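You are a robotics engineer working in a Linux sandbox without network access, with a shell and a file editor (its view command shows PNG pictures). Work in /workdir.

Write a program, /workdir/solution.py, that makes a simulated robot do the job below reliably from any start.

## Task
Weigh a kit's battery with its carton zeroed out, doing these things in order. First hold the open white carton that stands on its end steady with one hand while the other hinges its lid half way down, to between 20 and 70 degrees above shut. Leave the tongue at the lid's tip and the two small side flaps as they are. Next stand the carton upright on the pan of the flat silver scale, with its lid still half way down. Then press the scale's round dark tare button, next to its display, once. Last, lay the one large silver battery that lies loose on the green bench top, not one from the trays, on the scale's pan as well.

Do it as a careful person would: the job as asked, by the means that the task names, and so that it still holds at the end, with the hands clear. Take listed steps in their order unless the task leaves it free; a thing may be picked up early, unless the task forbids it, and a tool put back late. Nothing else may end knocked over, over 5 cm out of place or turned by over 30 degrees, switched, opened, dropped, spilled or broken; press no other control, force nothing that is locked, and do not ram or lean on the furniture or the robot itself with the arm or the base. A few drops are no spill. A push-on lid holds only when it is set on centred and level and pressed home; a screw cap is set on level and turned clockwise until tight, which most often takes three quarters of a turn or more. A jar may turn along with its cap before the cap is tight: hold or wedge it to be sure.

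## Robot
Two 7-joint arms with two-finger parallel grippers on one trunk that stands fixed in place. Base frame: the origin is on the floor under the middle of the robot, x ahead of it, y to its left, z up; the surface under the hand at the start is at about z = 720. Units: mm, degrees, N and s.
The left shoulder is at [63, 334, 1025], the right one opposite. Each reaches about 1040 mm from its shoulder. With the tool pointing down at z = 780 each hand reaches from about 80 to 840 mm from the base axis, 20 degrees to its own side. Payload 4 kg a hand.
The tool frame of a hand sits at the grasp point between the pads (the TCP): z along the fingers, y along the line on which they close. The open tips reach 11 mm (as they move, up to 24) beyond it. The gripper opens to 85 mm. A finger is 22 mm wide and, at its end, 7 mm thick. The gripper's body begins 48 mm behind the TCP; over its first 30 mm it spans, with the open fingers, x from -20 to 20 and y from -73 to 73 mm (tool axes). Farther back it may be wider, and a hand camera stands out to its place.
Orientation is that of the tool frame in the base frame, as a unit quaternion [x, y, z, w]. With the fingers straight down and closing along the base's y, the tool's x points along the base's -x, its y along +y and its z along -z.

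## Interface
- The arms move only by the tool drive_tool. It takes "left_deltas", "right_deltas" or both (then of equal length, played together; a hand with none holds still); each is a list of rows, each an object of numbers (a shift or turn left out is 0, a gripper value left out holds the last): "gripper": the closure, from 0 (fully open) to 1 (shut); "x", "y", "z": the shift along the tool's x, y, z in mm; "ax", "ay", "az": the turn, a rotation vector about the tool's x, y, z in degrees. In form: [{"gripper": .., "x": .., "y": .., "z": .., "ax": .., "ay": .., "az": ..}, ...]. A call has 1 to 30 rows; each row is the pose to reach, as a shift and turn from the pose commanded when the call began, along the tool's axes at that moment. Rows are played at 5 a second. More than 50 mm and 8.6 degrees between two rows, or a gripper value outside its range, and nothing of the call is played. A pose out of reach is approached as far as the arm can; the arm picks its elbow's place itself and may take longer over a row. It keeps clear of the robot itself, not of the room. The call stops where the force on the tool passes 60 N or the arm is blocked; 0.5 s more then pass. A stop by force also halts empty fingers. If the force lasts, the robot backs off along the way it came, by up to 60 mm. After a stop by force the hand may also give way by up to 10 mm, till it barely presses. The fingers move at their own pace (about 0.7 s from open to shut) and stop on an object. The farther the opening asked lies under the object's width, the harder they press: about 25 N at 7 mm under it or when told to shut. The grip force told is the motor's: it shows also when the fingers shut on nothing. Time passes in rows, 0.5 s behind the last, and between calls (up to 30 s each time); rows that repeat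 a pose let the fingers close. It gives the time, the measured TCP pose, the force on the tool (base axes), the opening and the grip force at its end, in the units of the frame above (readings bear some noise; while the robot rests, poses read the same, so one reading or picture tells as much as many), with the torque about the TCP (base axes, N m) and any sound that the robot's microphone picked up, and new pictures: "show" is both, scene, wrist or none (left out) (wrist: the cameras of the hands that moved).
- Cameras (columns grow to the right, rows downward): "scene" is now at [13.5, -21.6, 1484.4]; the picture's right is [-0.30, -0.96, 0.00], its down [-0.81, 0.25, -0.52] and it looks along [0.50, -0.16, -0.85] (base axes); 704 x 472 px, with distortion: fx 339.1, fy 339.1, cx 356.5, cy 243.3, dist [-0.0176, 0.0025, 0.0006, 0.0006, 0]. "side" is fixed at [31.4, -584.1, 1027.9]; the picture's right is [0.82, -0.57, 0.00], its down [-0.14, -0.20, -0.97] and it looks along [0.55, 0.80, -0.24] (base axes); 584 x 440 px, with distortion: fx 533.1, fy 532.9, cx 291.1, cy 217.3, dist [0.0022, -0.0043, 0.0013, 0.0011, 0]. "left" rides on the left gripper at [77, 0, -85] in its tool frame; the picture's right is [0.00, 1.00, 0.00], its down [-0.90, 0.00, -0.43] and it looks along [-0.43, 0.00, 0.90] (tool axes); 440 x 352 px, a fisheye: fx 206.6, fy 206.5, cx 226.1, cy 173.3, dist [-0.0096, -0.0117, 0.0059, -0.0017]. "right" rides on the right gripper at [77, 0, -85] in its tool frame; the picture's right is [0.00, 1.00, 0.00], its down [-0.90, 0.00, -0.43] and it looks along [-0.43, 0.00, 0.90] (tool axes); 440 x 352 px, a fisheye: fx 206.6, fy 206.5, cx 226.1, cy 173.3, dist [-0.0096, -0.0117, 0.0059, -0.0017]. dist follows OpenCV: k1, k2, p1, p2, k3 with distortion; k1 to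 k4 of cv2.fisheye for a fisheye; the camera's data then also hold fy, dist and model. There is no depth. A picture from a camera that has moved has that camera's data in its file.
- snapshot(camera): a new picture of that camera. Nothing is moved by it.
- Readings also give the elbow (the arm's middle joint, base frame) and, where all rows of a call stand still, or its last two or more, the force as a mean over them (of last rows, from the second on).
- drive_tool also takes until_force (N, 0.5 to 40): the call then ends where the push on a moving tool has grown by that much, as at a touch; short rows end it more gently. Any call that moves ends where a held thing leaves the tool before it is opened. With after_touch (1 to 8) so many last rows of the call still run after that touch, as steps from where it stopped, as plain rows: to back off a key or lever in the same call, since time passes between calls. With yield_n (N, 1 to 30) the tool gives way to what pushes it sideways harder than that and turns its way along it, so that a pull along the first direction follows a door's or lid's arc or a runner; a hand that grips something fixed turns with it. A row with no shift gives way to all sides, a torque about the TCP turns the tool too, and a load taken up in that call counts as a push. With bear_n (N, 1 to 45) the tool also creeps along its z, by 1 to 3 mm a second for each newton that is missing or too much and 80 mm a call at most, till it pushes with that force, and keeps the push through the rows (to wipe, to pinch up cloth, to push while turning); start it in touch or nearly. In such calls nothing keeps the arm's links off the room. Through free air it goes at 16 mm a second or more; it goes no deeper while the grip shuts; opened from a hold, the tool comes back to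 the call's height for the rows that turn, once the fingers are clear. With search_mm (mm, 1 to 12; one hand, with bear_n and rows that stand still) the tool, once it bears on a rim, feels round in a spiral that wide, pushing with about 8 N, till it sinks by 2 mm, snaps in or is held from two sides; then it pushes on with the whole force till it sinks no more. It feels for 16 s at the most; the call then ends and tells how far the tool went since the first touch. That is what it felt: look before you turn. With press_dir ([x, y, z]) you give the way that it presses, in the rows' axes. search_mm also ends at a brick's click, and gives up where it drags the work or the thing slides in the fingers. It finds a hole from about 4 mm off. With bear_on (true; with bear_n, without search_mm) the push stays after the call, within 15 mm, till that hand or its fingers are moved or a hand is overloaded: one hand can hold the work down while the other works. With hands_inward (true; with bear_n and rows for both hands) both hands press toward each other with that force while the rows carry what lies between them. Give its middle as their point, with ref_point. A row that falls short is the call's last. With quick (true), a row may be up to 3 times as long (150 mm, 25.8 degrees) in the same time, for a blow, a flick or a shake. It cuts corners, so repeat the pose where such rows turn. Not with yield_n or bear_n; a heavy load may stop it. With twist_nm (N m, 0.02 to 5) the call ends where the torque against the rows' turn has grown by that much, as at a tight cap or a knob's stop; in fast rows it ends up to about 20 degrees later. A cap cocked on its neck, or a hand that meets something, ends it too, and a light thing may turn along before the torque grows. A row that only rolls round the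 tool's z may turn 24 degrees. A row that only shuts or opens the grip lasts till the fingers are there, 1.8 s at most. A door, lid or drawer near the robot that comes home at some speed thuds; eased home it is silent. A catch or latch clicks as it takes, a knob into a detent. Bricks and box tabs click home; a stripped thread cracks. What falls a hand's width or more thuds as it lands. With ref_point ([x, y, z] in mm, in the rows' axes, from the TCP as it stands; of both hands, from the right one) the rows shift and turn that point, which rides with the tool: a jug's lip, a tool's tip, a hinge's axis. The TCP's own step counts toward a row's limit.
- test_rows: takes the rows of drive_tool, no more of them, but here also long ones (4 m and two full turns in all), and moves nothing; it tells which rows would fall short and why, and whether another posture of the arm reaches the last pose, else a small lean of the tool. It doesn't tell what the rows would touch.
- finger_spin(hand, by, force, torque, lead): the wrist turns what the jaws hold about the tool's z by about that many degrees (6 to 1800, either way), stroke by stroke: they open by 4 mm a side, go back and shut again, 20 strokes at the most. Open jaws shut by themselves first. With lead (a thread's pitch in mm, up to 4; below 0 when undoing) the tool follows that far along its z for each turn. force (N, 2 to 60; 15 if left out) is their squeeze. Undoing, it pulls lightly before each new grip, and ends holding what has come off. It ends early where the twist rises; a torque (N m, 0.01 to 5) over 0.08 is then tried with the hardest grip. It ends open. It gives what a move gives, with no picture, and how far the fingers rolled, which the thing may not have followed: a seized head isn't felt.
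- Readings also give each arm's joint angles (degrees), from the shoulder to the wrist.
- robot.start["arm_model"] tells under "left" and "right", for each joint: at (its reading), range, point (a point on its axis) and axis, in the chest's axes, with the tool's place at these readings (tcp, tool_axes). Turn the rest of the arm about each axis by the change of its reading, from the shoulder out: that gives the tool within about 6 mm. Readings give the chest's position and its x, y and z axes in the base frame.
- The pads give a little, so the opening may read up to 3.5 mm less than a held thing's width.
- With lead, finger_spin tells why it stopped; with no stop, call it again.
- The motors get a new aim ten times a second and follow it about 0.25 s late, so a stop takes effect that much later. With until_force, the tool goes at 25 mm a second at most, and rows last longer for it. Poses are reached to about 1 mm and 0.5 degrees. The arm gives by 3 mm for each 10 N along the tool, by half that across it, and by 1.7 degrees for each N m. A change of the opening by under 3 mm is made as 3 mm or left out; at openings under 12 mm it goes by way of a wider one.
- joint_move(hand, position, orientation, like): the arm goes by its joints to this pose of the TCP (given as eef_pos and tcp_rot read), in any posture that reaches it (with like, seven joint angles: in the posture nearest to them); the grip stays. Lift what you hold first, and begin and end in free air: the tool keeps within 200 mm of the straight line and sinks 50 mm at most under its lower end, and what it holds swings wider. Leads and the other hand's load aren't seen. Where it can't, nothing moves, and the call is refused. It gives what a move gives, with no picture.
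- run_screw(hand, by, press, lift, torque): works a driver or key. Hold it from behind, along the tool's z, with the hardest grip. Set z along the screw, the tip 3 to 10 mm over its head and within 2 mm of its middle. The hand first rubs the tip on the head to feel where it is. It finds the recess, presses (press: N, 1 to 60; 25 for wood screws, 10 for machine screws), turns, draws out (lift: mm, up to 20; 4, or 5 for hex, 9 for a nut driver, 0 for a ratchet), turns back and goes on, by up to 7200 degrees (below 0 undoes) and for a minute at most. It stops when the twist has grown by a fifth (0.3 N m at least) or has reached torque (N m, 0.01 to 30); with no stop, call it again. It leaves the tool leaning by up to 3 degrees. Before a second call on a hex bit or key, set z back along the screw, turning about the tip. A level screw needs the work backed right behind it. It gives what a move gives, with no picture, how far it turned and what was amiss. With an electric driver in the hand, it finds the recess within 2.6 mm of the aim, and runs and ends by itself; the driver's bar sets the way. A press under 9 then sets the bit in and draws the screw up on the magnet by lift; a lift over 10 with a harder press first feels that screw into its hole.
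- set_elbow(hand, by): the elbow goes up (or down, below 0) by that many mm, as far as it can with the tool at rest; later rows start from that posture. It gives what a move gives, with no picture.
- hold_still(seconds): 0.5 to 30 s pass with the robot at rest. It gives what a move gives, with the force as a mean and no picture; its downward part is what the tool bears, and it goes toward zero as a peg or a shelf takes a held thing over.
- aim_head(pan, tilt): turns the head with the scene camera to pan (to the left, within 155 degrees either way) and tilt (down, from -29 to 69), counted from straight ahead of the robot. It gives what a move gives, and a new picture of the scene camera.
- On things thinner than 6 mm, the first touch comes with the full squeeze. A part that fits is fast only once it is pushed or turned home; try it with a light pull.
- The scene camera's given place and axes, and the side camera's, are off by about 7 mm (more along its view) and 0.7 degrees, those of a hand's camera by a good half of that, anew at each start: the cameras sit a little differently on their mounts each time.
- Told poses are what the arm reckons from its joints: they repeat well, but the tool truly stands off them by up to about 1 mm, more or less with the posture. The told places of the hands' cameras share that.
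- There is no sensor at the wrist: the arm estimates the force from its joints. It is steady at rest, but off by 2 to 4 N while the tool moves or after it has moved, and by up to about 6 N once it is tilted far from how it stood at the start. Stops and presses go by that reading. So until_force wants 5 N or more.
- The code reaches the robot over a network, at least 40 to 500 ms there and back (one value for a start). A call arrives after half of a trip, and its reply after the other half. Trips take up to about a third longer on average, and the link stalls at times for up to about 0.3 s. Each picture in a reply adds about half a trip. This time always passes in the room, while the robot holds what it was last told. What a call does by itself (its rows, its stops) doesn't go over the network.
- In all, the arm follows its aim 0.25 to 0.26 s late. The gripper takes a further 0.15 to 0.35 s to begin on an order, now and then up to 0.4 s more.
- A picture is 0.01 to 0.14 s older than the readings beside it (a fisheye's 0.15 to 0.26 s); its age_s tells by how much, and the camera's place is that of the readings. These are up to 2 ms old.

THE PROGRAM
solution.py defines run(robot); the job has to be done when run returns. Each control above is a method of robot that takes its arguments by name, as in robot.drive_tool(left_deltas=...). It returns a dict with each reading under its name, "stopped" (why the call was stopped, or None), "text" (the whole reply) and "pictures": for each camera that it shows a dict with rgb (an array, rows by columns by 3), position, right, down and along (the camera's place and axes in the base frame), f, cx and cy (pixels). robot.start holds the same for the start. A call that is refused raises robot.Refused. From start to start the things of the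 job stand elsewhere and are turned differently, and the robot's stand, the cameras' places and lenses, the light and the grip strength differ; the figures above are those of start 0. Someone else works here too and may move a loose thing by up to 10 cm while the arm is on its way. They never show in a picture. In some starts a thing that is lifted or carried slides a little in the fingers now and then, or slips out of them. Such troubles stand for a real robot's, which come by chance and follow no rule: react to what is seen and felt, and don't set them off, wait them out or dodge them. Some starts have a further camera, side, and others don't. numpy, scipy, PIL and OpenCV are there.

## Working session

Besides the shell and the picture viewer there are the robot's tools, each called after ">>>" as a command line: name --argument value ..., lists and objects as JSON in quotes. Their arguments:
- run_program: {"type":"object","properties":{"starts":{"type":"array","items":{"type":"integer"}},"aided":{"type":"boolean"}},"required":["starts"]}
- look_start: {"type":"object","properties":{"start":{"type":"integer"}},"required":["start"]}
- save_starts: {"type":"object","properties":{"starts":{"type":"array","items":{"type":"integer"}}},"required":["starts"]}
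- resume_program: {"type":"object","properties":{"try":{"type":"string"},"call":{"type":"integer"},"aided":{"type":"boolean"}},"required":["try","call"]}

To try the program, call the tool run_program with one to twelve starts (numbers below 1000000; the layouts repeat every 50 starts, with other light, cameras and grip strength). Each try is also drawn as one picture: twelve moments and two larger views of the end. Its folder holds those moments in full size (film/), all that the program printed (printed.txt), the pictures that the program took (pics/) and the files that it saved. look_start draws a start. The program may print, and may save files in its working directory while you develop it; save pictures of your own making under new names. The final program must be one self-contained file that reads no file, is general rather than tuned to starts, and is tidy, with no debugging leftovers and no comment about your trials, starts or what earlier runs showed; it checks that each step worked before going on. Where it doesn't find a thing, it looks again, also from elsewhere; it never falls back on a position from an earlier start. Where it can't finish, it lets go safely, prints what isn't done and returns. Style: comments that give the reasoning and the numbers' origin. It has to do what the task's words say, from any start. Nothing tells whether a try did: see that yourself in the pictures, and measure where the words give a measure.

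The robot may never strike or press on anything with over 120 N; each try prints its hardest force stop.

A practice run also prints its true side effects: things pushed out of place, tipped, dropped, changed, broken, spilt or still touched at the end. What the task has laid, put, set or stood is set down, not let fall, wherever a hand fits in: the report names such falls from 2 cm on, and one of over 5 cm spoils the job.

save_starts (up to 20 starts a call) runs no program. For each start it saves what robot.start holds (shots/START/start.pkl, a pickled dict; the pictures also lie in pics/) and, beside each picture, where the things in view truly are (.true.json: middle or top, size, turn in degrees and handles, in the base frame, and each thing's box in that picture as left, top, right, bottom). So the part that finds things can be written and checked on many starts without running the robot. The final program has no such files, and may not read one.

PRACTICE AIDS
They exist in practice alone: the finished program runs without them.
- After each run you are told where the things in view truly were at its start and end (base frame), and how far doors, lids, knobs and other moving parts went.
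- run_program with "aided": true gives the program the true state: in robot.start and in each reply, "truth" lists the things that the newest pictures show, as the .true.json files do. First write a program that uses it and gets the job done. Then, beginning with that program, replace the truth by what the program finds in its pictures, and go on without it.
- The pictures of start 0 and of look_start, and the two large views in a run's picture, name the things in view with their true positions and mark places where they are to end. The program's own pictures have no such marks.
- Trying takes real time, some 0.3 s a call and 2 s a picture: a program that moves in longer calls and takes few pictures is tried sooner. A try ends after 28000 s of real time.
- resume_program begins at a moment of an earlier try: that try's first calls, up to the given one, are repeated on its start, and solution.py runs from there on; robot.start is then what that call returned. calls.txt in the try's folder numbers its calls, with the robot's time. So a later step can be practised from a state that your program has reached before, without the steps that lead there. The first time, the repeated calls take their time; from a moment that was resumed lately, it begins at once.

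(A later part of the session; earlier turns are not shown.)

```bash
cd /workdir && cat mk.sh && wc -l src/* solution.py && ls runs | tail -30 && cat src/a_head*.py src/b_arm*.py
```

```text
#!/bin/sh
cd /workdir
cat src/a_head.py src/b_arm.py src/c_view.py src/d_find.py src/e_plan.py src/f_job.py > solution.py
for f in "$@"; do cat dev/$f.py >> solution.py; done
python -c "exec(open('solution.py').read())"
   145 src/a_head.py
   343 src/b_arm.py
   111 src/c_view.py
   361 src/d_find.py
   399 src/e_plan.py
   462 src/f_job.py
  1906 solution.py
  3727 total
010_start7
011_start12
011_start15
011_start16
011_start17
011_start19
011_start2
011_start20
011_start21
011_start24
012_start12
012_start15
012_start17
012_start2
012_start20
012_start24
013_start15
013_start18
013_start20
013_start24
014_start13
014_start14
014_start15
014_start16
014_start17
014_start18
014_start19
014_start20
014_start3
014_start9
"""Weigh a kit's battery with its carton zeroed out.

One hand grips the carton's body from its narrow side, the shut fingers of the other
push the lid half way down, and the first hand stands the carton on the pan. Then one
hand presses the tare button and lays the battery beside the carton. Things are found
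by fitting their outlines to the pictures, and are looked at again just before they are
touched. Units are mm, degrees and N, in the base frame unless said otherwise.
"""
import math
from contextlib import suppress
from typing import NamedTuple

import cv2
import numpy as np
from scipy import ndimage
from scipy.spatial.transform import Rotation, Slerp

HANDS = ("left", "right")
CAMERAS = (*HANDS, "scene")
UP = np.array([0.0, 0.0, 1.0])
BENCH_Z = 720.0          # from the robot's description; descents onto it are force-guarded

# Sizes of the things, as measured on them.
CARTON_W, CARTON_D, CARTON_H = 62.0, 22.0, 98.0
LID_LENGTH, TONGUE_LENGTH = 21.0, 12.0       # the tongue carries on in the lid's plane
LID_OPEN = 118.0         # the open lid leans back by this much from shut
FLAP_LENGTH, FLAP_LEAN = 13.0, 10.0
SCALE_L, SCALE_W, SCALE_H, SCALE_CORNER = 220.0, 170.0, 18.0, 18.0
# Places on the scale from its middle: x points away from the display, y to the left.
PAN_MIDDLE, PAN_HALF = np.array([18.0, 0.0]), np.array([70.0, 73.0])
BUTTON_AT, BUTTON_RADIUS, BUTTON_RISE = np.array([-86.0, -55.0]), 9.0, 3.0
DISPLAY_AT, DISPLAY_HALF = np.array([-86.0, 0.0]), np.array([12.0, 30.0])
CELL_L, CELL_W, CELL_H = 62.0, 29.0, 9.0     # the battery's body
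CELL_TAPE = 6.0          # yellow tape covers this much of one end
CELL_LEAD = 32.0         # wire and plug stand out this far from the taped end
PAN_Z = BENCH_Z + SCALE_H

TIP = 24.0               # nearly shut fingertips reach this far beyond the TCP
FULL_OPENING = 85.0


class Trouble(Exception):
    """A step did not work; the message says what was seen or felt."""


# --------------------------------------------------------------------------- geometry

class Pose(NamedTuple):
    """The pose of a tool or a thing: its place, and a matrix whose columns are its x, y and z."""
    p: np.ndarray
    R: np.ndarray

    def shifted(self, by):
        return Pose(self.p + by, self.R)

    def backed(self, mm):
        return Pose(self.p - mm * self.R[:, 2], self.R)

    def at_height(self, z):
        return Pose(np.array([self.p[0], self.p[1], z]), self.R)

    def world(self, points):
        return np.asarray(points, float) @ self.R.T + self.p

    def local(self, points):
        return (np.asarray(points, float) - self.p) @ self.R

    def holding(self, pose):
        """A pose that is given in this one's frame, in the base frame."""
        return Pose(self.world(pose.p), self.R @ pose.R)

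    def within(self, frame):
        return Pose(frame.local(self.p), frame.R.T @ self.R)

    def turned(self, angle):
        return Pose(self.p, Rotation.from_euler("z", angle, degrees=True).as_matrix() @ self.R)

    @property
    def yaw(self):
        return math.degrees(math.atan2(self.R[1, 0] - self.R[0, 1], self.R[0, 0] + self.R[1, 1]))

    @property
    def tilt(self):
        return math.degrees(math.acos(min(1.0, self.R[2, 2])))


def spot(p, yaw):
    """The pose of an upright thing: the middle of its underside, and the heading of its x."""
    return Pose(np.array(p, float), np.eye(3)).turned(yaw)


def unit(v):
    v = np.asarray(v, float)
    return v / (np.linalg.norm(v, axis=-1, keepdims=True) + 1e-12)


def cos(angle):
    return np.cos(np.radians(angle))


def sin(angle):
    return np.sin(np.radians(angle))


def heading(angle):
    return np.stack([cos(angle), sin(angle), 0.0 * angle], axis=-1)


def wrap(angle):
    return (angle + 180.0) % 360.0 - 180.0


def tool_axes(z, x):
    """Axes with the fingers along z and the camera's side as near to x as can be."""
    z = unit(z)
    x = unit(x - z * np.dot(x, z))
    return np.column_stack([x, np.cross(z, x), z])


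def aimed(azimuth, pitch):
    """Fingers pointing along azimuth and down by pitch, closing level, camera on top."""
    ahead = heading(azimuth)
    return tool_axes(ahead * cos(pitch) - UP * sin(pitch), ahead * sin(pitch) + UP * cos(pitch))


def downward(camera_side):
    """Fingers straight down, with the camera on the side that this heading points to."""
    return aimed(camera_side, 90.0)


def turn_between(a, b):
    return math.degrees(Rotation.from_matrix(a.R.T @ b.R).magnitude())


def in_steps(poses, step, turn):
    """The straight way through the poses, cut into steps of at most so many mm and degrees."""
    out = [poses[0]]
    for a, b in zip(poses, poses[1:]):
        count = max(1, math.ceil(max(np.linalg.norm(b.p - a.p) / step, turn_between(a, b) / turn)))
        shares = np.arange(1, count + 1) / count
        turns = Slerp([0, 1], Rotation.from_matrix([a.R, b.R]))(shares).as_matrix()
        out += [Pose(a.p + (b.p - a.p) * s, R) for s, R in zip(shares, turns)]
    return out


# --------------------------------------------------------------------------- the arms

def hand_balls(opening):
    """Balls (x, y, z, radius in the tool frame) that cover the gripper, camera and wrist."""
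    half = opening / 2
    balls = [(0, 0, -70, 26), (-5, 0, -105, 43), (0, 0, -140, 44), (85, 0, -100, 26)]
    balls += [(0, 0, z, 47) for z in (-185, -230, -270, -310)]
    for side in (1, -1):
        balls += [(0, side * (half + 5), 11, 12), (0, side * (half + 7), -10, 14),
                  (0, side * (half + 16), -35, 18), (0, side * (46 + half / 6), -62, 20),
                  (55, side * 28, -158, 22)]
    return np.array(balls, float)


def placed(balls, pose):
    return np.column_stack([balls[:, :3] @ pose.R.T + pose.p, balls[:, 3]])


def rod(a, b, radius, count):
    """Balls along the line from a to b; a and b may be stacks of points."""
    shares = np.linspace(0, 1, count)[:, None]
    centres = np.asarray(a)[..., None, :] * (1 - shares) + np.asarray(b)[..., None, :] * shares
    return np.concatenate([centres, np.full(centres.shape[:-1] + (1,), radius)], axis=-1)


def gap(a, b):
    """The least distance between two sets of balls; a may be a stack of sets."""
    apart = np.linalg.norm(a[..., :, None, :3] - b[:, :3], axis=-1)
    return (apart - a[..., :, None, 3] - b[:, 3]).min(axis=(-1, -2))


# The post that carries the head, as the hand cameras show it.
MAST = rod([-35.0, 0.0, BENCH_Z], [-35.0, 0.0, 1500.0], 40.0, 16)


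class Arm:
    """An arm as a ball shoulder, a hinge elbow and a ball wrist.

    The real joints are offset by some 6 mm, which changes the angles by 2 to 3 degrees:
    good enough to choose postures that stay well inside the joints' ranges.
    """

    def __init__(self, start, hand):
        model = start["arm_model"][hand]
        turn, shift, points, axes = np.eye(3), np.zeros(3), [], []
        for angle, point, axis in zip(model["at"], model["point"], model["axis"]):
            # Turn every joint back to zero, where the arm stands straight up.
            points.append(turn @ point + shift)
            axes.append(turn @ unit(axis))
            back = Rotation.from_rotvec(-angle * unit(axis), degrees=True).as_matrix()
            shift = turn @ (point - back @ point) + shift
            turn = turn @ back
        self.signs = np.round(np.sum(axes, axis=1))
        self.ranges = np.array(model["range"], float)
        self.shoulder = points[1] + start["chest position"]
        self.upper = points[3][2] - points[1][2]
        self.fore = points[5][2] - points[3][2]
        self.hand = (turn @ model["tcp"] + shift)[2] - points[5][2]
        self.tool_at_zero = np.round(turn @ np.array(model["tool_axes"]).T)

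    def postures(self, pose):
        """All sets of joint angles for a pose, with the elbow swung round in 4 degree steps."""
        wrist = pose.p - pose.R[:, 2] * self.hand
        span = np.linalg.norm(wrist - self.shoulder)
        if not self.upper - self.fore + 20 < span < self.upper + self.fore - 10:
            return np.zeros((0, 7))
        line = (wrist - self.shoulder) / span
        along = (span ** 2 + self.upper ** 2 - self.fore ** 2) / (2 * span)
        high = unit(UP - line * line[2] + 1e-6)
        swing = np.arange(0, 360, 4)[:, None]
        out = cos(swing) * high + sin(swing) * np.cross(line, high)
        elbow = self.shoulder + along * line + math.sqrt(self.upper ** 2 - along ** 2) * out
        upper, fore = unit(elbow - self.shoulder), unit(wrist - elbow)
        hinge = unit(np.cross(upper, fore))
        at_shoulder = np.stack([np.cross(hinge, upper), hinge, upper], axis=2)
        at_wrist = np.stack([np.cross(hinge, fore), hinge, fore], axis=1) @ pose.R @ self.tool_at_zero.T
        bend = np.arccos(np.sum(upper * fore, axis=1))[:, None]

        def ball_joint(m, s):
            return np.column_stack([np.arctan2(s * m[:, 1, 2], s * m[:, 0, 2]),
                                    s * np.arccos(np.clip(m[:, 2, 2], -1, 1)),
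                                    np.arctan2(s * m[:, 2, 1], -s * m[:, 2, 0])])

        return self.signs * np.degrees(np.vstack([
            np.hstack([ball_joint(at_shoulder, i), bend, ball_joint(at_wrist, j)])
            for i in (1, -1) for j in (1, -1)]))

    def chain(self, angles):
        """Elbow, wrist and TCP for each row of joint angles."""
        angles = np.atleast_2d(angles) * self.signs
        upper = Rotation.from_euler("ZYZ", angles[:, :3], degrees=True)
        fore = upper * Rotation.from_euler("YZ", angles[:, 3:5], degrees=True)
        hand = fore * Rotation.from_euler("YZ", angles[:, 5:], degrees=True)
        elbow = self.shoulder + upper.apply(UP * self.upper)
        wrist = elbow + fore.apply(UP * self.fore)
        return elbow, wrist, wrist + hand.apply(UP * self.hand)

    def link_balls(self, angles):
        elbow, wrist, _ = self.chain(angles)
        shoulder = np.broadcast_to(self.shoulder, elbow.shape)
        return np.concatenate([rod(shoulder, elbow, 52.0, 7), rod(elbow, wrist, 50.0, 6)], axis=1)

    def balls(self, angles, pose, opening):
        foot = np.array([*self.shoulder[:2], BENCH_Z])
        return np.vstack([rod(foot, self.shoulder, 52.0, 6), self.link_balls(angles)[0],
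                          placed(hand_balls(opening), pose)])

    def margin(self, angles):
        return np.minimum(angles - self.ranges[:, 0], self.ranges[:, 1] - angles).min(axis=-1)

    def follow(self, angles, poses):
        """Joint angles (pose, posture, joint) along a way, moving as little as the robot does."""
        trail = []
        for pose in poses:
            options = self.postures(pose)
            if len(options) == 0:
                return None
            change = wrap(options[None] - angles[:, None])
            nearest = (change ** 2).sum(axis=2).argmin(axis=1)
            angles = angles + change[np.arange(len(angles)), nearest]
            trail.append(angles)
        return np.array(trail)


def shortfall(have, want, none):
    """A cost that is 0 while there is as much as wanted and grows to 100 where it is used up."""
    return 100.0 * np.maximum(0.0, (want - have) / (want - none)) ** 2


class Route(NamedTuple):
    """A planned way: its cost (100 and more is not fit to run) and its joint angles."""
    cost: float
    poses: list
    trail: np.ndarray


NO_ROUTE = Route(math.inf, [], np.zeros((0, 7)))
ARM_FLOOR = BENCH_Z + 125.0      # the tallest things on the bench end below this


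def plan_route(arm, poses, now, others, opening, keep_posture=False):
    """The best posture in which to run through the poses, clear of the balls in others."""
    steps = in_steps(poses, 45.0, 12.0)
    if keep_posture:
        starts = np.array([now], float)
    else:
        starts = arm.postures(steps[0])[::2]
        starts = starts[arm.margin(starts) > 10]
        if len(starts):
            starts = starts[arm.chain(starts)[0][:, 2] > ARM_FLOOR + 70]
    trail = arm.follow(starts, steps) if len(starts) else None
    if trail is None:
        return NO_ROUTE
    others = np.vstack([others, MAST])
    links = arm.link_balls(trail.reshape(-1, 7))
    lowest = (links[..., 2] - links[..., 3]).min(axis=1)
    cost = (shortfall(arm.margin(trail), 35.0, 6.0)
            + shortfall(lowest, ARM_FLOOR + 25, ARM_FLOOR - 15).reshape(trail.shape[:2])
            + shortfall(links[:, 6, 2], ARM_FLOOR + 220, ARM_FLOOR).reshape(trail.shape[:2])
            + shortfall(gap(links, others), 90.0, 15.0).reshape(trail.shape[:2])).max(axis=0)
    # A joint that must race between two steps marks a singular posture.
    if len(trail) > 1:
        cost += shortfall(-np.abs(np.diff(trail, axis=0)).max(axis=(0, 2)), -22.0, -50.0)
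    if not keep_posture:
        # The arm gets there by its joints: prefer a short swing that keeps the elbow high.
        swing = now + np.linspace(0, 1, 7)[:, None, None] * (starts - now)
        dip = np.min([p[:, 2] for p in arm.chain(swing.reshape(-1, 7))], axis=0)
        cost += 0.5 * shortfall(dip.reshape(7, -1).min(axis=0), ARM_FLOOR + 90, ARM_FLOOR)
        cost += 0.03 * np.linalg.norm(starts - now, axis=1)
    hands = np.array([placed(hand_balls(opening), pose) for pose in steps])
    best = int(np.argmin(cost))
    return Route(float(cost[best] + shortfall(gap(hands, others).min(), 25.0, -5.0)), poses, trail[:, best])


# Swings by the joints may sink by 50 mm and the hand hangs 75 mm lower when it rolls:
# from this height on they pass over the carton's lid.
SWING_Z = BENCH_Z + 255.0


def over(arm, pose):
    """The pose lifted to swinging height, and drawn toward the shoulder where the reach runs out."""
    high = pose.at_height(SWING_Z)
    out = high.p - high.R[:, 2] * arm.hand - arm.shoulder
    reach = math.sqrt((arm.upper + arm.fore - 45) ** 2 - out[2] ** 2)
    return high.shifted(-unit(out * (1, 1, 0)) * max(0.0, np.hypot(*out[:2]) - reach))


def way_out(arm, pose, back=70.0):
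    """Back along the fingers till they are clear of any of the things, then up."""
    return [pose.backed(back), over(arm, pose.backed(back))]


def lookout(hand, x, y, z):
    """Fingers down but leaning in from the hand's own side, so that its camera sees the middle."""
    inward = -1.0 if hand == "left" else 1.0
    return Pose(np.array([x, y, z], float), tool_axes([0, 0.4 * inward, -1], -heading(0)))


# Pairs of places from which the hands look at the bench: over all things, and out of the
# head camera's view of the work. The later ones see behind what hides things from the first.
LOOKOUTS = [{"left": lookout("left", x, left, z), "right": lookout("right", x, right, z)}
            for x, left, right, z in ((400, 330, -230, 1000), (540, 280, -170, 1010), (300, 260, -280, 1030))]
# While one hand works alone the other stands out to its side, beyond all that is to be reached.
PARK = {"left": lookout("left", 360, 540, 1030), "right": lookout("right", 360, -520, 1030)}


class Refusal(Trouble):
    """The robot would not do a move, and nothing has moved."""


class Body:
    """The robot's controls, with its newest readings."""

    def __init__(self, robot):
        self.robot = robot
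        self.state = robot.start
        self.arms = {hand: Arm(robot.start, hand) for hand in HANDS}
        # How far each camera sits off its told place; for a hand's, in the tool's axes.
        self.mount = {camera: np.zeros(3) for camera in CAMERAS}
        self.parked = {}
        for hand, arm in self.arms.items():
            angles = plan_route(arm, [PARK[hand]], self.angles(hand), MAST, FULL_OPENING).trail[0]
            self.parked[hand] = arm.balls(angles, PARK[hand], FULL_OPENING)

    def call(self, control, **arguments):
        try:
            reply = getattr(self.robot, control)(**arguments)
        except self.robot.Refused as refusal:
            raise Refusal(f"{control} was refused: {refusal}") from None
        if "left_eef_pos" in reply:
            self.state = reply
        return reply

    def pose(self, hand):
        return Pose(np.array(self.state[hand + "_eef_pos"], float),
                    Rotation.from_quat(self.state[hand + "_tcp_rot"]).as_matrix())

    def angles(self, hand):
        return np.array(self.state[hand + "_joint angles"], float)

    def opening(self, hand):
        return float(self.state[hand + "_opening"])

    def balls(self, hand):
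        return self.arms[hand].balls(self.angles(hand), self.pose(hand), self.opening(hand))

    def plan(self, hand, poses, opening, keep_posture=False):
        return plan_route(self.arms[hand], poses, self.angles(hand), self.balls(other(hand)),
                          opening, keep_posture)

    def plan_alone(self, hand, poses, opening):
        """A route for a hand once the other is parked."""
        return plan_route(self.arms[hand], poses, self.angles(hand), self.parked[other(hand)], opening)

    def rows(self, hand, steps):
        here = self.pose(hand)
        rows = []
        for pose in steps:
            shift = here.R.T @ (pose.p - here.p)
            turn = Rotation.from_matrix(here.R.T @ pose.R).as_rotvec(degrees=True)
            rows.append(dict(zip(("x", "y", "z", "ax", "ay", "az"), map(float, (*shift, *turn)))))
        return rows

    def drive(self, hand, poses, step=35.0, turn=6.0, exact=True, **guards):
        """Move straight through the poses; gives why the robot stopped early, or None."""
        steps = in_steps([self.pose(hand), *poses], step, turn)[1:]
        steps.append(steps[-1])              # a repeated row lets the arm settle
        for first in range(0, len(steps), 28):
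            rows = {hand + "_deltas": self.rows(hand, steps[first:first + 28])}
            # A row out of reach would be approached off the line, so ask beforehand.
            if exact and "every row is in reach" not in self.call("test_rows", **rows)["text"]:
                raise Refusal(f"the {hand} hand cannot go that way")
            stopped = self.call("drive_tool", **rows, **guards)["stopped"]
            if stopped:
                return stopped
        return None

    def move(self, hand, poses, step=35.0, turn=6.0, exact=True):
        """Like drive, for ways on which nothing should be met."""
        stopped = self.drive(hand, poses, step, turn, exact)
        if stopped:
            raise Trouble(f"the {hand} hand was stopped: {stopped}")

    def rise(self, hand, back=70.0):
        """Take a low hand up to swinging height, or as near to it as the arm can."""
        if self.pose(hand).p[2] < SWING_Z - 15:
            self.move(hand, way_out(self.arms[hand], self.pose(hand), back), 25.0, exact=False)

    def swing(self, hand, route):
        """Go by the joints to the first pose of a route, in the posture planned for it."""
        if route.cost == math.inf:
            raise Refusal(f"the {hand} arm has no posture for that place")
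        first = route.poses[0]
        stopped = self.call("joint_move", hand=hand, position=first.p.tolist(),
                            orientation=Rotation.from_matrix(first.R).as_quat().tolist(),
                            like=route.trail[0].tolist())["stopped"]
        if stopped:
            raise Trouble(f"the {hand} arm was stopped: {stopped}")

    def enter(self, hand, route):
        """Swing to a route's start; in two halves if the robot finds one swing too wide."""
        try:
            self.swing(hand, route)
        except Refusal:
            if route.cost == math.inf:
                raise
            way = in_steps([self.pose(hand), route.poses[0]], 20.0, 5.0)
            halfway = way[len(way) // 2]
            halfway = halfway.shifted(heading(0) * max(0.0, 430.0 - halfway.p[0]) + UP * 30.0)
            self.swing(hand, self.plan(hand, [halfway], self.opening(hand)))
            self.swing(hand, route)

    def send(self, hand, pose):
        """To a place high over the bench: up first, then straight, if the posture allows it."""
        self.rise(hand)
        here = self.pose(hand)
        if np.linalg.norm(here.p - pose.p) < 5 and turn_between(here, pose) < 3:
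            return
        if self.plan(hand, [here, pose], FULL_OPENING, keep_posture=True).cost < 40:
            with suppress(Refusal):
                return self.move(hand, [pose], 45.0, 8.0)
        with suppress(Refusal):
            return self.enter(hand, self.plan(hand, [pose], FULL_OPENING))
        # Up here it does no harm to fall short: the robot keeps clear of itself.
        self.move(hand, [pose], 45.0, 8.0, exact=False)

    def grip(self, hand, opening):
        row = {"gripper": float(np.clip(1 - opening / FULL_OPENING, 0, 1))}
        self.call("drive_tool", **{hand + "_deltas": [row, row]})
        return self.opening(hand)

    def look(self, camera, *hiding):
        """A new view; besides the arms, further sets of balls may hide things from it."""
        picture = self.call("snapshot", camera=camera)["pictures"][camera]
        view = View(picture, np.vstack([*(self.balls(hand) for hand in HANDS), *hiding]))
        view.place += self.pose(camera).R @ self.mount[camera] if camera in HANDS else self.mount[camera]
        return view


def other(hand):
    return HANDS[1 - HANDS.index(hand)]
```

```bash
cd /workdir && cat src/c_view.py src/d_find.py
```

```text
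# --------------------------------------------------------------------------- pictures

class View:
    """A picture with its camera, and for each pixel how unlike the green bench it is."""

    def __init__(self, picture, robot_balls):
        self.rgb = np.asarray(picture["rgb"], np.float32)
        self.place = np.array(picture["position"], float)
        self.axes = np.array([picture["right"], picture["down"], picture["along"]], float)
        self.focal = np.array([picture["f"], picture.get("fy", picture["f"])])
        self.centre = np.array([picture["cx"], picture["cy"]])
        self.dist = np.array(picture.get("dist", np.zeros(5)), float)
        self.fisheye = picture.get("model") == "fisheye"
        smooth = cv2.GaussianBlur(self.rgb, (0, 0), 0.7)
        self.grey = np.log(smooth.mean(axis=2) + 8)
        # Green over red is the bench's mark: shadows leave it alone, and dividing by the
        # bench's own value takes out most of a colour cast.
        greenness = np.log((smooth[..., 1] + 6) / (smooth[..., 0] + 6))
        bench = greenness > 0.3
        typical = np.median(greenness[bench]) if bench.any() else 0.6
        self.thing = np.clip((0.85 - greenness / typical) / 0.5, 0, 1).astype(np.float32)
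        self.yellow = np.log((smooth[..., 0] + 8) / (smooth[..., 2] + 8))
        # A hand camera sits inside the balls that cover it; those hide nothing from it.
        near = np.linalg.norm(robot_balls[:, :3] - self.place, axis=1) < robot_balls[:, 3] + 15
        self.robot_balls = robot_balls[~near]

    def project(self, points):
        x, y, z = np.moveaxis((np.asarray(points, float) - self.place) @ self.axes.T, -1, 0)
        k = self.dist
        if self.fisheye:
            r = np.hypot(x, y) + 1e-9
            angle = np.arctan2(r, z)
            a2 = np.minimum(angle ** 2, 2.0)     # the polynomial holds only inside the picture
            gain = angle * (1 + a2 * (k[0] + a2 * (k[1] + a2 * (k[2] + a2 * k[3])))) / r
            return np.stack([x * gain, y * gain], axis=-1) * self.focal + self.centre
        x, y = x / np.maximum(z, 1.0), y / np.maximum(z, 1.0)
        r2 = np.minimum(x * x + y * y, 4.0)
        gain = 1 + r2 * (k[0] + r2 * (k[1] + r2 * k[4]))
        return np.stack([x * gain + 2 * k[2] * x * y + k[3] * (r2 + 2 * x * x),
                         y * gain + 2 * k[3] * x * y + k[2] * (r2 + 2 * y * y)],
                        axis=-1) * self.focal + self.centre

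    def sample(self, image, points, outside=0.0):
        """The image's values where points in space show; the points may have any shape."""
        pixels = self.project(points).astype(np.float32)
        flat = np.pad(pixels.reshape(-1, 2), ((0, -pixels[..., 0].size % 512 + 512), (0, 0)))
        values = cv2.remap(image, flat.reshape(-1, 512, 2), None, cv2.INTER_LINEAR, borderValue=outside)
        return values.ravel()[:pixels[..., 0].size].reshape(pixels.shape[:-1])

    def sees(self, points):
        """Whether each point is inside the picture and not behind the robot."""
        pixels = self.project(points)
        inside = np.all((pixels > 2) & (pixels < np.array(self.grey.shape[::-1]) - 3), axis=-1)
        # The fisheye's round picture ends about 62 degrees off its axis.
        rays = unit(points - self.place)
        inside &= rays @ self.axes[2] > cos(60.0)
        reach = np.linalg.norm(points - self.place, axis=-1, keepdims=True)
        centres = self.robot_balls[:, :3] - self.place
        along = rays @ centres.T
        miss = np.sum(centres ** 2, axis=1) - along ** 2
        return inside & ~np.any((along > 0) & (along < reach) & (miss < self.robot_balls[:, 3] ** 2), axis=-1)


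class Clutter:
    """Where something may stand on the bench, as a grid of 10 mm cells.

    A cell is free if any picture shows bench behind it; what is left is an outer bound
    of the things, so nearness to it is a cost and not a ban.
    """
    CELL = 10.0
    LOW = np.array([100.0, -520.0, BENCH_Z + 5])
    SHAPE = (82, 112, 12)

    def __init__(self, views):
        self.centres = self.LOW + self.CELL * np.moveaxis(np.indices(self.SHAPE), 0, -1)
        taken = np.ones(self.SHAPE, bool)
        for view in views:
            # Widen the things by 3 pixels, about the error of the cameras' places.
            solid = cv2.morphologyEx((view.thing > 0.5).astype(np.uint8), cv2.MORPH_OPEN, np.ones((2, 2)))
            solid = cv2.dilate(solid, np.ones((7, 7))).astype(np.float32)
            taken[taken] = view.sample(solid, self.centres[taken], 1.0) > 0.5
        # Nothing floats in the air, but a tub may widen upward, by one cell in four.
        for z in range(1, self.SHAPE[2]):
            below = taken[..., z - 1]
            taken[..., z] &= below if z % 4 else ndimage.binary_dilation(below, np.ones((3, 3)))
        # The floor before the bench is not green either, and from over the bench it hides up
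        # to 50 mm of air. Only its lowest layer is kept: a kerb that loads are not to cross.
        edge = np.argmax(taken[..., 0].mean(axis=1) < 0.7)
        taken[:edge + 5, :, 1:] = False
        self.taken = ndimage.binary_opening(taken, np.ones((2, 2, 1)))       # slivers are no things

    def without(self, *boxes):
        """The distance field, less the columns that stand in boxes (pose, half length, half width, height)."""
        taken = self.taken.copy()
        for pose, half_x, half_y, height in boxes:
            x, y, z = np.moveaxis(pose.local(self.centres), -1, 0)
            taller = np.any(taken & (z > height), axis=2, keepdims=True)
            taken &= taller | (np.abs(x) > half_x) | (np.abs(y) > half_y)
        outside, inside = (ndimage.distance_transform_edt(cells) for cells in (~taken, taken))
        return np.where(taken, 0.5 - inside, outside - 0.5) * self.CELL

    @classmethod
    def room(cls, field, balls):
        """How far each ball stays from what the field holds."""
        index = (balls[..., :3] - cls.LOW) / cls.CELL
        inside = np.clip(index, 0, np.array(cls.SHAPE) - 1)
        near = ndimage.map_coordinates(field, inside.reshape(-1, 3).T, order=1).reshape(balls.shape[:-1])
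        beyond = cls.CELL * np.linalg.norm(index - inside, axis=-1)
        return np.where(beyond > 0, np.hypot(np.maximum(near, 0), beyond), near) - balls[..., 3]


# --------------------------------------------------------------------------- outlines

class Probes(NamedTuple):
    """Pairs of points on either side of a shape's visible edges, in the shape's frame."""
    inner: np.ndarray
    outer: np.ndarray
    outline: np.ndarray      # whether the outer point is off the shape
    weight: np.ndarray       # the length of edge that the pair stands for, in pixels


class Shape:
    """A thing as flat convex faces (label, corners); an edge shows where the label changes."""

    def __init__(self, faces, spacing):
        self.faces = [(label, np.array(corners, float)) for label, corners in faces]
        pieces = []
        for _, corners in self.faces:
            for a, b in zip(corners, np.roll(corners, -1, axis=0)):
                count = math.ceil(np.linalg.norm(b - a) / spacing)
                pieces += [(a + (b - a) * (i + 0.5) / count, (b - a) / count) for i in range(count)]
        pieces = np.array(pieces)
        single = np.unique(pieces[:, 0].round(1), axis=0, return_index=True)[1]
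        self.middles, self.runs = pieces[single, 0], pieces[single, 1]

    def labels(self, eye, points):
        """The label of the nearest face on the ray from the eye to each point, or -1."""
        rays = points - eye
        nearest, found = np.full(len(points), np.inf), np.full(len(points), -1)
        for label, corners in self.faces:
            sides = np.roll(corners, -1, axis=0) - corners
            normal = np.cross(sides[0], sides[1])
            depth = (corners[0] - eye) @ normal / (rays @ normal + 1e-9)
            inward = np.cross(normal, sides)
            hit = np.all((eye + rays * depth[:, None]) @ inward.T > np.sum(corners * inward, axis=1), axis=1)
            hit &= (depth > 0) & (depth < nearest)
            nearest[hit], found[hit] = depth[hit], label
        return found

    def probes(self, view, pose, offset):
        eye = pose.local(view.place)
        rays = self.middles - eye
        pixel = np.linalg.norm(rays, axis=1) / view.focal[0]
        # An edge is blurred over 3 to 4 pixels, so nearer probes would tell nothing more.
        step = unit(np.cross(rays, self.runs)) * np.maximum(offset, 1.8 * pixel)[:, None]
        first, second = self.labels(eye, self.middles + step), self.labels(eye, self.middles - step)
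        step[first < second] *= -1
        keep = (first != second) & view.sees(pose.world(self.middles))
        middles, step = self.middles[keep], step[keep]
        # Edges that fall on one another in the picture, as those of a face seen edge on
        # do, share their weight: else such a pose would count one edge several times.
        pixels = view.project(pose.world(middles))
        runs = view.project(pose.world(middles + self.runs[keep])) - pixels
        lengths, along = np.linalg.norm(runs, axis=1) + 0.01, unit(runs)
        beside = along[:, ::-1] * (1, -1)
        apart, ahead = (np.abs(axis @ pixels.T - np.sum(axis * pixels, axis=1)[:, None]) for axis in (beside, along))
        overlap = np.clip((lengths[:, None] + lengths) / 2 - ahead, 0, lengths) * (apart < 3)
        return Probes(middles + step, middles - step, np.minimum(first, second)[keep] < 0,
                      lengths ** 2 / overlap.sum(axis=1))


def rectangle(middle, half, z):
    return [(middle[0] + i * half[0], middle[1] + j * half[1], z) for i, j in ((-1, -1), (1, -1), (1, 1), (-1, 1))]


def block(outline, height, top, walls):
    """The faces of an outline raised by a height, with these labels for its top and walls."""
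    low = np.array(outline, float)
    high = low + UP * height
    return [(top, high)] + [(walls[i % len(walls)], [low[i - 1], low[i], high[i], high[i - 1]])
                            for i in range(len(low))]


def carton_shape(lid):
    x, y = CARTON_W / 2, CARTON_D / 2
    faces = block(rectangle((0, 0), (x, y), 0), CARTON_H, 0, (1, 2))
    for half, start, end in ((x, 0.0, LID_LENGTH), (x - 2, LID_LENGTH, LID_LENGTH + TONGUE_LENGTH)):
        faces.append((3, [(side * half, y - out * cos(lid), CARTON_H + out * sin(lid))
                          for side, out in ((-1, start), (1, start), (1, end), (-1, end))]))
    for side in (-1, 1):
        faces.append((4, [(side * (x + out * sin(FLAP_LEAN)), edge, CARTON_H + out * cos(FLAP_LEAN))
                          for edge, out in ((6 - y, 0), (y - 2, 0), (y - 2, FLAP_LENGTH), (6 - y, FLAP_LENGTH))]))
    return Shape(faces, 3.0)


def scale_shape():
    inner = rectangle((0, 0), (SCALE_L / 2 - SCALE_CORNER, SCALE_W / 2 - SCALE_CORNER), 0)
    outline = [corner + SCALE_CORNER * heading(180 + 90 * i + angle)
               for i, corner in enumerate(inner) for angle in (0, 30, 60, 90)]
    button = [(*BUTTON_AT, SCALE_H + 2) + BUTTON_RADIUS * heading(angle) for angle in range(0, 360, 30)]
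    # The lower half of its walls mirrors the bench and does not show.
    return Shape(block(np.array(outline) + UP * SCALE_H / 2, SCALE_H / 2, 0, (0,))
                 + [(1, button), (2, rectangle(DISPLAY_AT, DISPLAY_HALF, SCALE_H + 0.2))], 6.0)


def cell_shape():
    tape = rectangle((CELL_L / 2 - CELL_TAPE / 2, 0), (CELL_TAPE / 2, CELL_W / 2), CELL_H + 0.1)
    wire = rectangle((CELL_L / 2 + CELL_LEAD / 2 - 4, 0), (CELL_LEAD / 2 - 4, 2), CELL_H / 2)
    plug = rectangle((CELL_L / 2 + CELL_LEAD - 4, 0), (4, 3.5), CELL_H / 2)
    return Shape(block(rectangle((0, 0), (CELL_L / 2, CELL_W / 2), 0), CELL_H, 0, (0,))
                 + [(1, tape), (2, wire), (3, plug)], 3.0)


SCALE, CELL = scale_shape(), cell_shape()


def agreement(views, probes, places, turns, shading=1.0):
    """How well each of a stack of poses puts the probes astride the pictures' edges, -1 to 1.

    An edge counts where bench lies outside it or, by the share given as shading, where the
    brightness steps; bench inside the shape speaks against the pose.
    """
    total, weights = 0.0, 20.0       # a few pixels of matching edge prove nothing
    for view, probe in zip(views, probes):
        points = np.stack([probe.inner, probe.outer]) @ np.swapaxes(turns, 1, 2)[:, None] + places[:, None, None]
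        (thing, beyond), (grey, other_grey) = (np.swapaxes(view.sample(image, points, 1.0), 0, 1)
                                               for image in (view.thing, view.grey))
        # A step of 15 percent, five times the grain, counts half.
        step = np.abs(grey - other_grey)
        edge = np.maximum(probe.outline * (thing - beyond), shading * step / (step + 0.15))
        # Edges within the shape depend on the light, so they have less say.
        weight = probe.weight * np.where(probe.outline, 1.0, 0.4 * shading)
        total, weights = total + (thing * edge - 0.5 * (1 - thing)) @ weight, weights + weight.sum()
    return total / weights + np.zeros(len(places))


class Fit(NamedTuple):
    pose: Pose
    score: float


LEVEL = np.eye(3)[:2]


def fit(shape, start, views, spread, shading=1.0, shifts=LEVEL, axis=UP, pivot=None):
    """The best pose within about twice the spread (mm), by rounds of random tries that close in.

    The thing may shift along the rows of shifts and turn about the axis through the pivot.
    """
    dice = np.random.default_rng(0)
    radius = np.linalg.norm(shape.middles - shape.middles.mean(axis=0), axis=1).mean()
    pivot = start.p if pivot is None else pivot
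    tries = np.vstack([np.zeros(len(shifts) + 1), dice.normal(0, spread, (400, len(shifts) + 1))])
    pose = start
    while True:
        probes = [shape.probes(view, pose, min(6.0, 0.6 * spread)) for view in views]
        turns = Rotation.from_rotvec(np.outer(tries[:, -1] / radius, axis)).as_matrix()
        places = pivot + turns @ (start.p - pivot) + tries[:, :-1] @ shifts
        scores = agreement(views, probes, places, turns @ start.R, shading)
        order = np.argsort(-scores)
        pose = Pose(places[order[0]], turns[order[0]] @ start.R)
        if spread < 0.4:
            return Fit(pose, float(scores[order[0]]))
        # Steps along the differences of good tries follow a ridge that plain noise would miss.
        spread *= 0.7
        good = tries[order[:20]]
        a, b, c = good[dice.integers(0, len(good), (3, 160))]
        tries = np.vstack([good, a + 0.7 * (b - c) + dice.normal(0, 0.4 * spread, a.shape)])


def match(shape, pose, views):
    """The fit at a pose with its height left free: close by, a camera's last 2 mm of error show."""
    return fit(shape, pose, views, 1.5, shifts=np.eye(3))


def mount_error(view, tool):
    """How far a hand's camera sits off its told place (tool axes), from its own open fingers."""
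    # Each pad shows its light narrow side and its dark gripping face; it is 36 long.
    faces = []
    for side in (-1, 1):
        inner, outer = side * FULL_OPENING / 2, side * (FULL_OPENING / 2 + 6.5)
        faces += [(0, [(11, inner, 8), (11, outer, 8), (11, outer, -28), (11, inner, -28)]),
                  (1, [(11, inner, 8), (-11, inner, 8), (-11, inner, -28), (11, inner, -28)])]
    pads = fit(Shape(faces, 1.5), tool, [view], 5.0, shifts=np.eye(3), axis=np.zeros(3))
    return -tool.local(pads.pose.p) if pads.score > 0.55 else np.zeros(3)


# The part of the bench top that the hands reach, as a map.
MAP_STEP = 4.0
MAP = np.moveaxis(np.mgrid[100:930:MAP_STEP, -480:560:MAP_STEP, BENCH_Z:BENCH_Z + 1], 0, -1)[:, :, 0]


def head_error(head, hand_views):
    """The shift that lays the head camera's map of the bench over that of the hand cameras.

    Its 0.7 degrees of error come to 10 to 25 mm on the bench, which is a carton's depth.
    """
    def edges(view):
        thing = view.sample(view.thing, MAP + UP * 10, 1.0)
        return (thing - cv2.GaussianBlur(thing, (0, 0), 4)) * view.sees(MAP)

    reach = 10
    match = cv2.matchTemplate(sum(map(edges, hand_views)), edges(head)[reach:-reach, reach:-reach], cv2.TM_CCORR)
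    match = cv2.resize(match, None, fx=5, fy=5, interpolation=cv2.INTER_CUBIC)
    return np.array([*(np.array(np.unravel_index(np.argmax(match), match.shape)) - 2) / 5 - reach, 0]) * MAP_STEP


def likely_places(views, half, heights, count):
    """Where an upright thing with this half footprint, which fills these heights, stands out."""
    rim = 12.0
    # The mean over the pictures, the near ones first; what none of them sees counts as covered.
    filled, weights = 1e-3, 1e-3
    for view in views:
        for z in heights:
            points = MAP + UP * z
            weight = view.sees(points) * view.focal[0] ** 2 / np.sum((points - view.place) ** 2, axis=-1)
            filled, weights = filled + weight * view.sample(view.thing, points), weights + weight
    solid = filled / weights
    reach = math.ceil((np.hypot(*half) + 2 * rim) / MAP_STEP)
    u, v = MAP_STEP * np.mgrid[-reach:reach + 1, -reach:reach + 1]
    contrast = np.zeros(solid.shape)
    for yaw in range(0, 180, 15):
        beyond = np.maximum(np.abs(u * cos(yaw) + v * sin(yaw)) - half[0], np.abs(v * cos(yaw) - u * sin(yaw)) - half[1])
        core, ring = beyond < 0, np.abs(beyond - rim) < rim / 2
        contrast = np.maximum(contrast, cv2.filter2D(solid, -1, core / core.sum() - ring / ring.sum()))
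    peaks = np.argwhere((contrast == ndimage.maximum_filter(contrast, 11)) & (contrast > 0.15))
    peaks = sorted(map(tuple, peaks), key=lambda peak: -contrast[peak])[:count]
    return [MAP[peak] for peak in peaks]


def off_scale(scale, points):
    """How far points are outside the scale's rim, seen from above; below 0 they are over it."""
    return (np.abs(scale.local(points)[..., :2]) - (SCALE_L / 2, SCALE_W / 2)).max(axis=-1)


def inside_pan(scale, points):
    """How far the outermost of the points is inside the pan's edge."""
    return (PAN_HALF - np.abs(scale.local(points)[..., :2] - PAN_MIDDLE)).min(axis=(-1, -2))


def resting(scale, pose):
    """The pose upright on what is under it, which is the bench or the scale."""
    on_scale = scale is not None and off_scale(scale, pose.p) < 0
    return spot([*pose.p[:2], PAN_Z if on_scale else BENCH_Z], pose.yaw)


def any_way_round(shape, views, poses, shading):
    """Fits near the best of the poses, and near the best that faces the other way."""
    shifts = np.array([(x, y, 0) for x in range(-12, 13, 4) for y in range(-12, 13, 4)])
    rough = []
    for pose in poses:
        probes = [shape.probes(view, pose, 5.0) for view in views]
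        scores = agreement(views, probes, pose.p + shifts, np.tile(pose.R, (len(shifts), 1, 1)), shading)
        rough.append(Fit(pose.shifted(shifts[np.argmax(scores)]), scores.max()))
    first = max(rough, key=lambda found: found.score)
    second = max((found for found in rough if abs(wrap(found.pose.yaw - first.pose.yaw)) > 120),
                 key=lambda found: found.score)
    return [fit(shape, found.pose, views, 3.0, shading) for found in (first, second)]


def mark_contrast(views, channel, pose, mark, around):
    """By how much a channel is higher on a thing's mark than around it, where that shows best."""
    mark, around = pose.world(mark), pose.world(around)
    contrasts = [view.sample(channel(view), mark).mean() - np.median(view.sample(channel(view), around))
                 for view in views if view.sees(mark).all()]
    return max(contrasts, default=0.0)


def button_shows(views, scale):
    ring = heading(np.arange(0, 360, 30))
    middle = np.array([*BUTTON_AT, SCALE_H + 2])
    return mark_contrast(views, lambda view: -view.grey, scale, middle + ring * 6.5, middle + ring * 15)


def tape_shows(views, cell):
    def across(x):
        return [(x, y, CELL_H) for y in (-9, -5, 5, 9)]

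    # If that end is raised on something, the tape shows up to its own width off.
    return max(mark_contrast(views, lambda view: view.yellow, cell, across(CELL_L / 2 - CELL_TAPE / 2 + off),
                             across(-20) + across(0) + across(15)) for off in (-3, 0, 3, 6))


YAWS = range(0, 360, 15)
# Seen from afar, the right thing matches 0.4 to 0.8 of its outline, and what merely looks
# like it up to 0.25, or 0.5 if it is the same shape but lacks the mark. Close by the right
# one matches 0.6 and more on the bench, and 0.45 on the pan, where no green sets it off.
FAR_MATCH, SURE_MATCH, NEAR_MATCH, PAN_MATCH = 0.28, 0.45, 0.45, 0.3


def best_of(groups):
    """The best pose from groups of fits, or None; ends with the first group that leaves no doubt."""
    best = Fit(None, FAR_MATCH)
    for fits in groups:
        best = max([best, *fits], key=lambda found: found.score)
        if best.score > SURE_MATCH:
            break
    return best.pose


def find_scale(views, last):
    def groups():
        if last is not None:
            yield [found for found in [fit(SCALE, last, views, 5.0)] if found.score > SURE_MATCH]
        for place in likely_places(views, (SCALE_L / 2, SCALE_W / 2), [SCALE_H], 3):
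            fits = any_way_round(SCALE, views, [spot(place, yaw) for yaw in YAWS], 0.0)
            # Its two ends have one outline: the dark button tells them apart.
            found = max((fit(SCALE, found.pose, views, 2.0) for found in fits),
                        key=lambda found: button_shows(views, found.pose))
            yield [found] if button_shows(views, found.pose) > 0.15 else []

    return best_of(groups())


def find_carton(views, scale, last, lid):
    shape = carton_shape(lid)

    def groups():
        # Against the pan there is no green to tell it by, so there its shading has to do.
        if last is not None and last.p[2] > BENCH_Z + 9:
            yield [found for found in [fit(shape, last, views, 4.0)] if found.score > SURE_MATCH]
        for place in likely_places(views, (CARTON_W / 2, CARTON_D / 2), [15, 40, 65, 90], 6):
            yield any_way_round(shape, views, [resting(scale, spot(place, yaw)) for yaw in YAWS], 0.0)

    return best_of(groups())


def tape_places(views, scale):
    """The two yellowest small spots on the scale or beside it."""
    points = MAP + UP * np.where(off_scale(scale, MAP) < 0, SCALE_H + CELL_H, CELL_H)[..., None]
    spots = np.zeros(MAP.shape[:2])
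    for view in views:
        yellow = view.sample(view.yellow, points)
        spots += (yellow - ndimage.grey_opening(yellow, 5)) * view.sees(points)
    spots *= off_scale(scale, MAP) < CELL_L
    peaks = np.argwhere(spots == ndimage.maximum_filter(spots, 11))
    return [MAP[peak] for peak in sorted(map(tuple, peaks), key=lambda peak: -spots[peak])[:2]]


def find_cell(views, scale, last):
    """The loose battery; those in the trays have its tape, but no bench around them."""
    def taped(fits):
        return [found for found in fits if tape_shows(views, found.pose) > 0.25]

    def groups():
        if last is not None and last.p[2] > BENCH_Z + 9:
            yield taped([fit(CELL, last, views, 3.0)])
        for place in likely_places(views, (CELL_L / 2, CELL_W / 2), [CELL_H], 10):
            yield taped(any_way_round(CELL, views, [resting(scale, spot(place, yaw)) for yaw in YAWS], 0.0))
        for place in tape_places(views, scale):
            poses = [resting(scale, spot(place - heading(yaw) * (CELL_L - CELL_TAPE) / 2, yaw)) for yaw in YAWS]
            yield taped(any_way_round(CELL, views, poses, 1.0))

    return best_of(groups())


def lid_angle(views, carton):
    """The lid's angle above shut that fits the pictures best."""
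    # The carton's place may be off by a millimetre or two, which would pass for several degrees.
    places = carton.p + np.mgrid[-2:3, -2:3, -2:3].reshape(3, -1).T * 0.8
    turns = np.tile(carton.R, (len(places), 1, 1))

    def score(lid):
        shape = carton_shape(lid)
        probes = [shape.probes(view, carton, 0.0) for view in views]
        # Summed, not averaged: a lid that explains more of the edges is the likelier one.
        return (agreement(views, probes, places, turns).max() - 0.3) * sum(probe.weight.sum() for probe in probes)

    rough = max(range(0, 136, 3), key=score)
    return float(max((rough - 1, rough, rough + 1), key=score))
```

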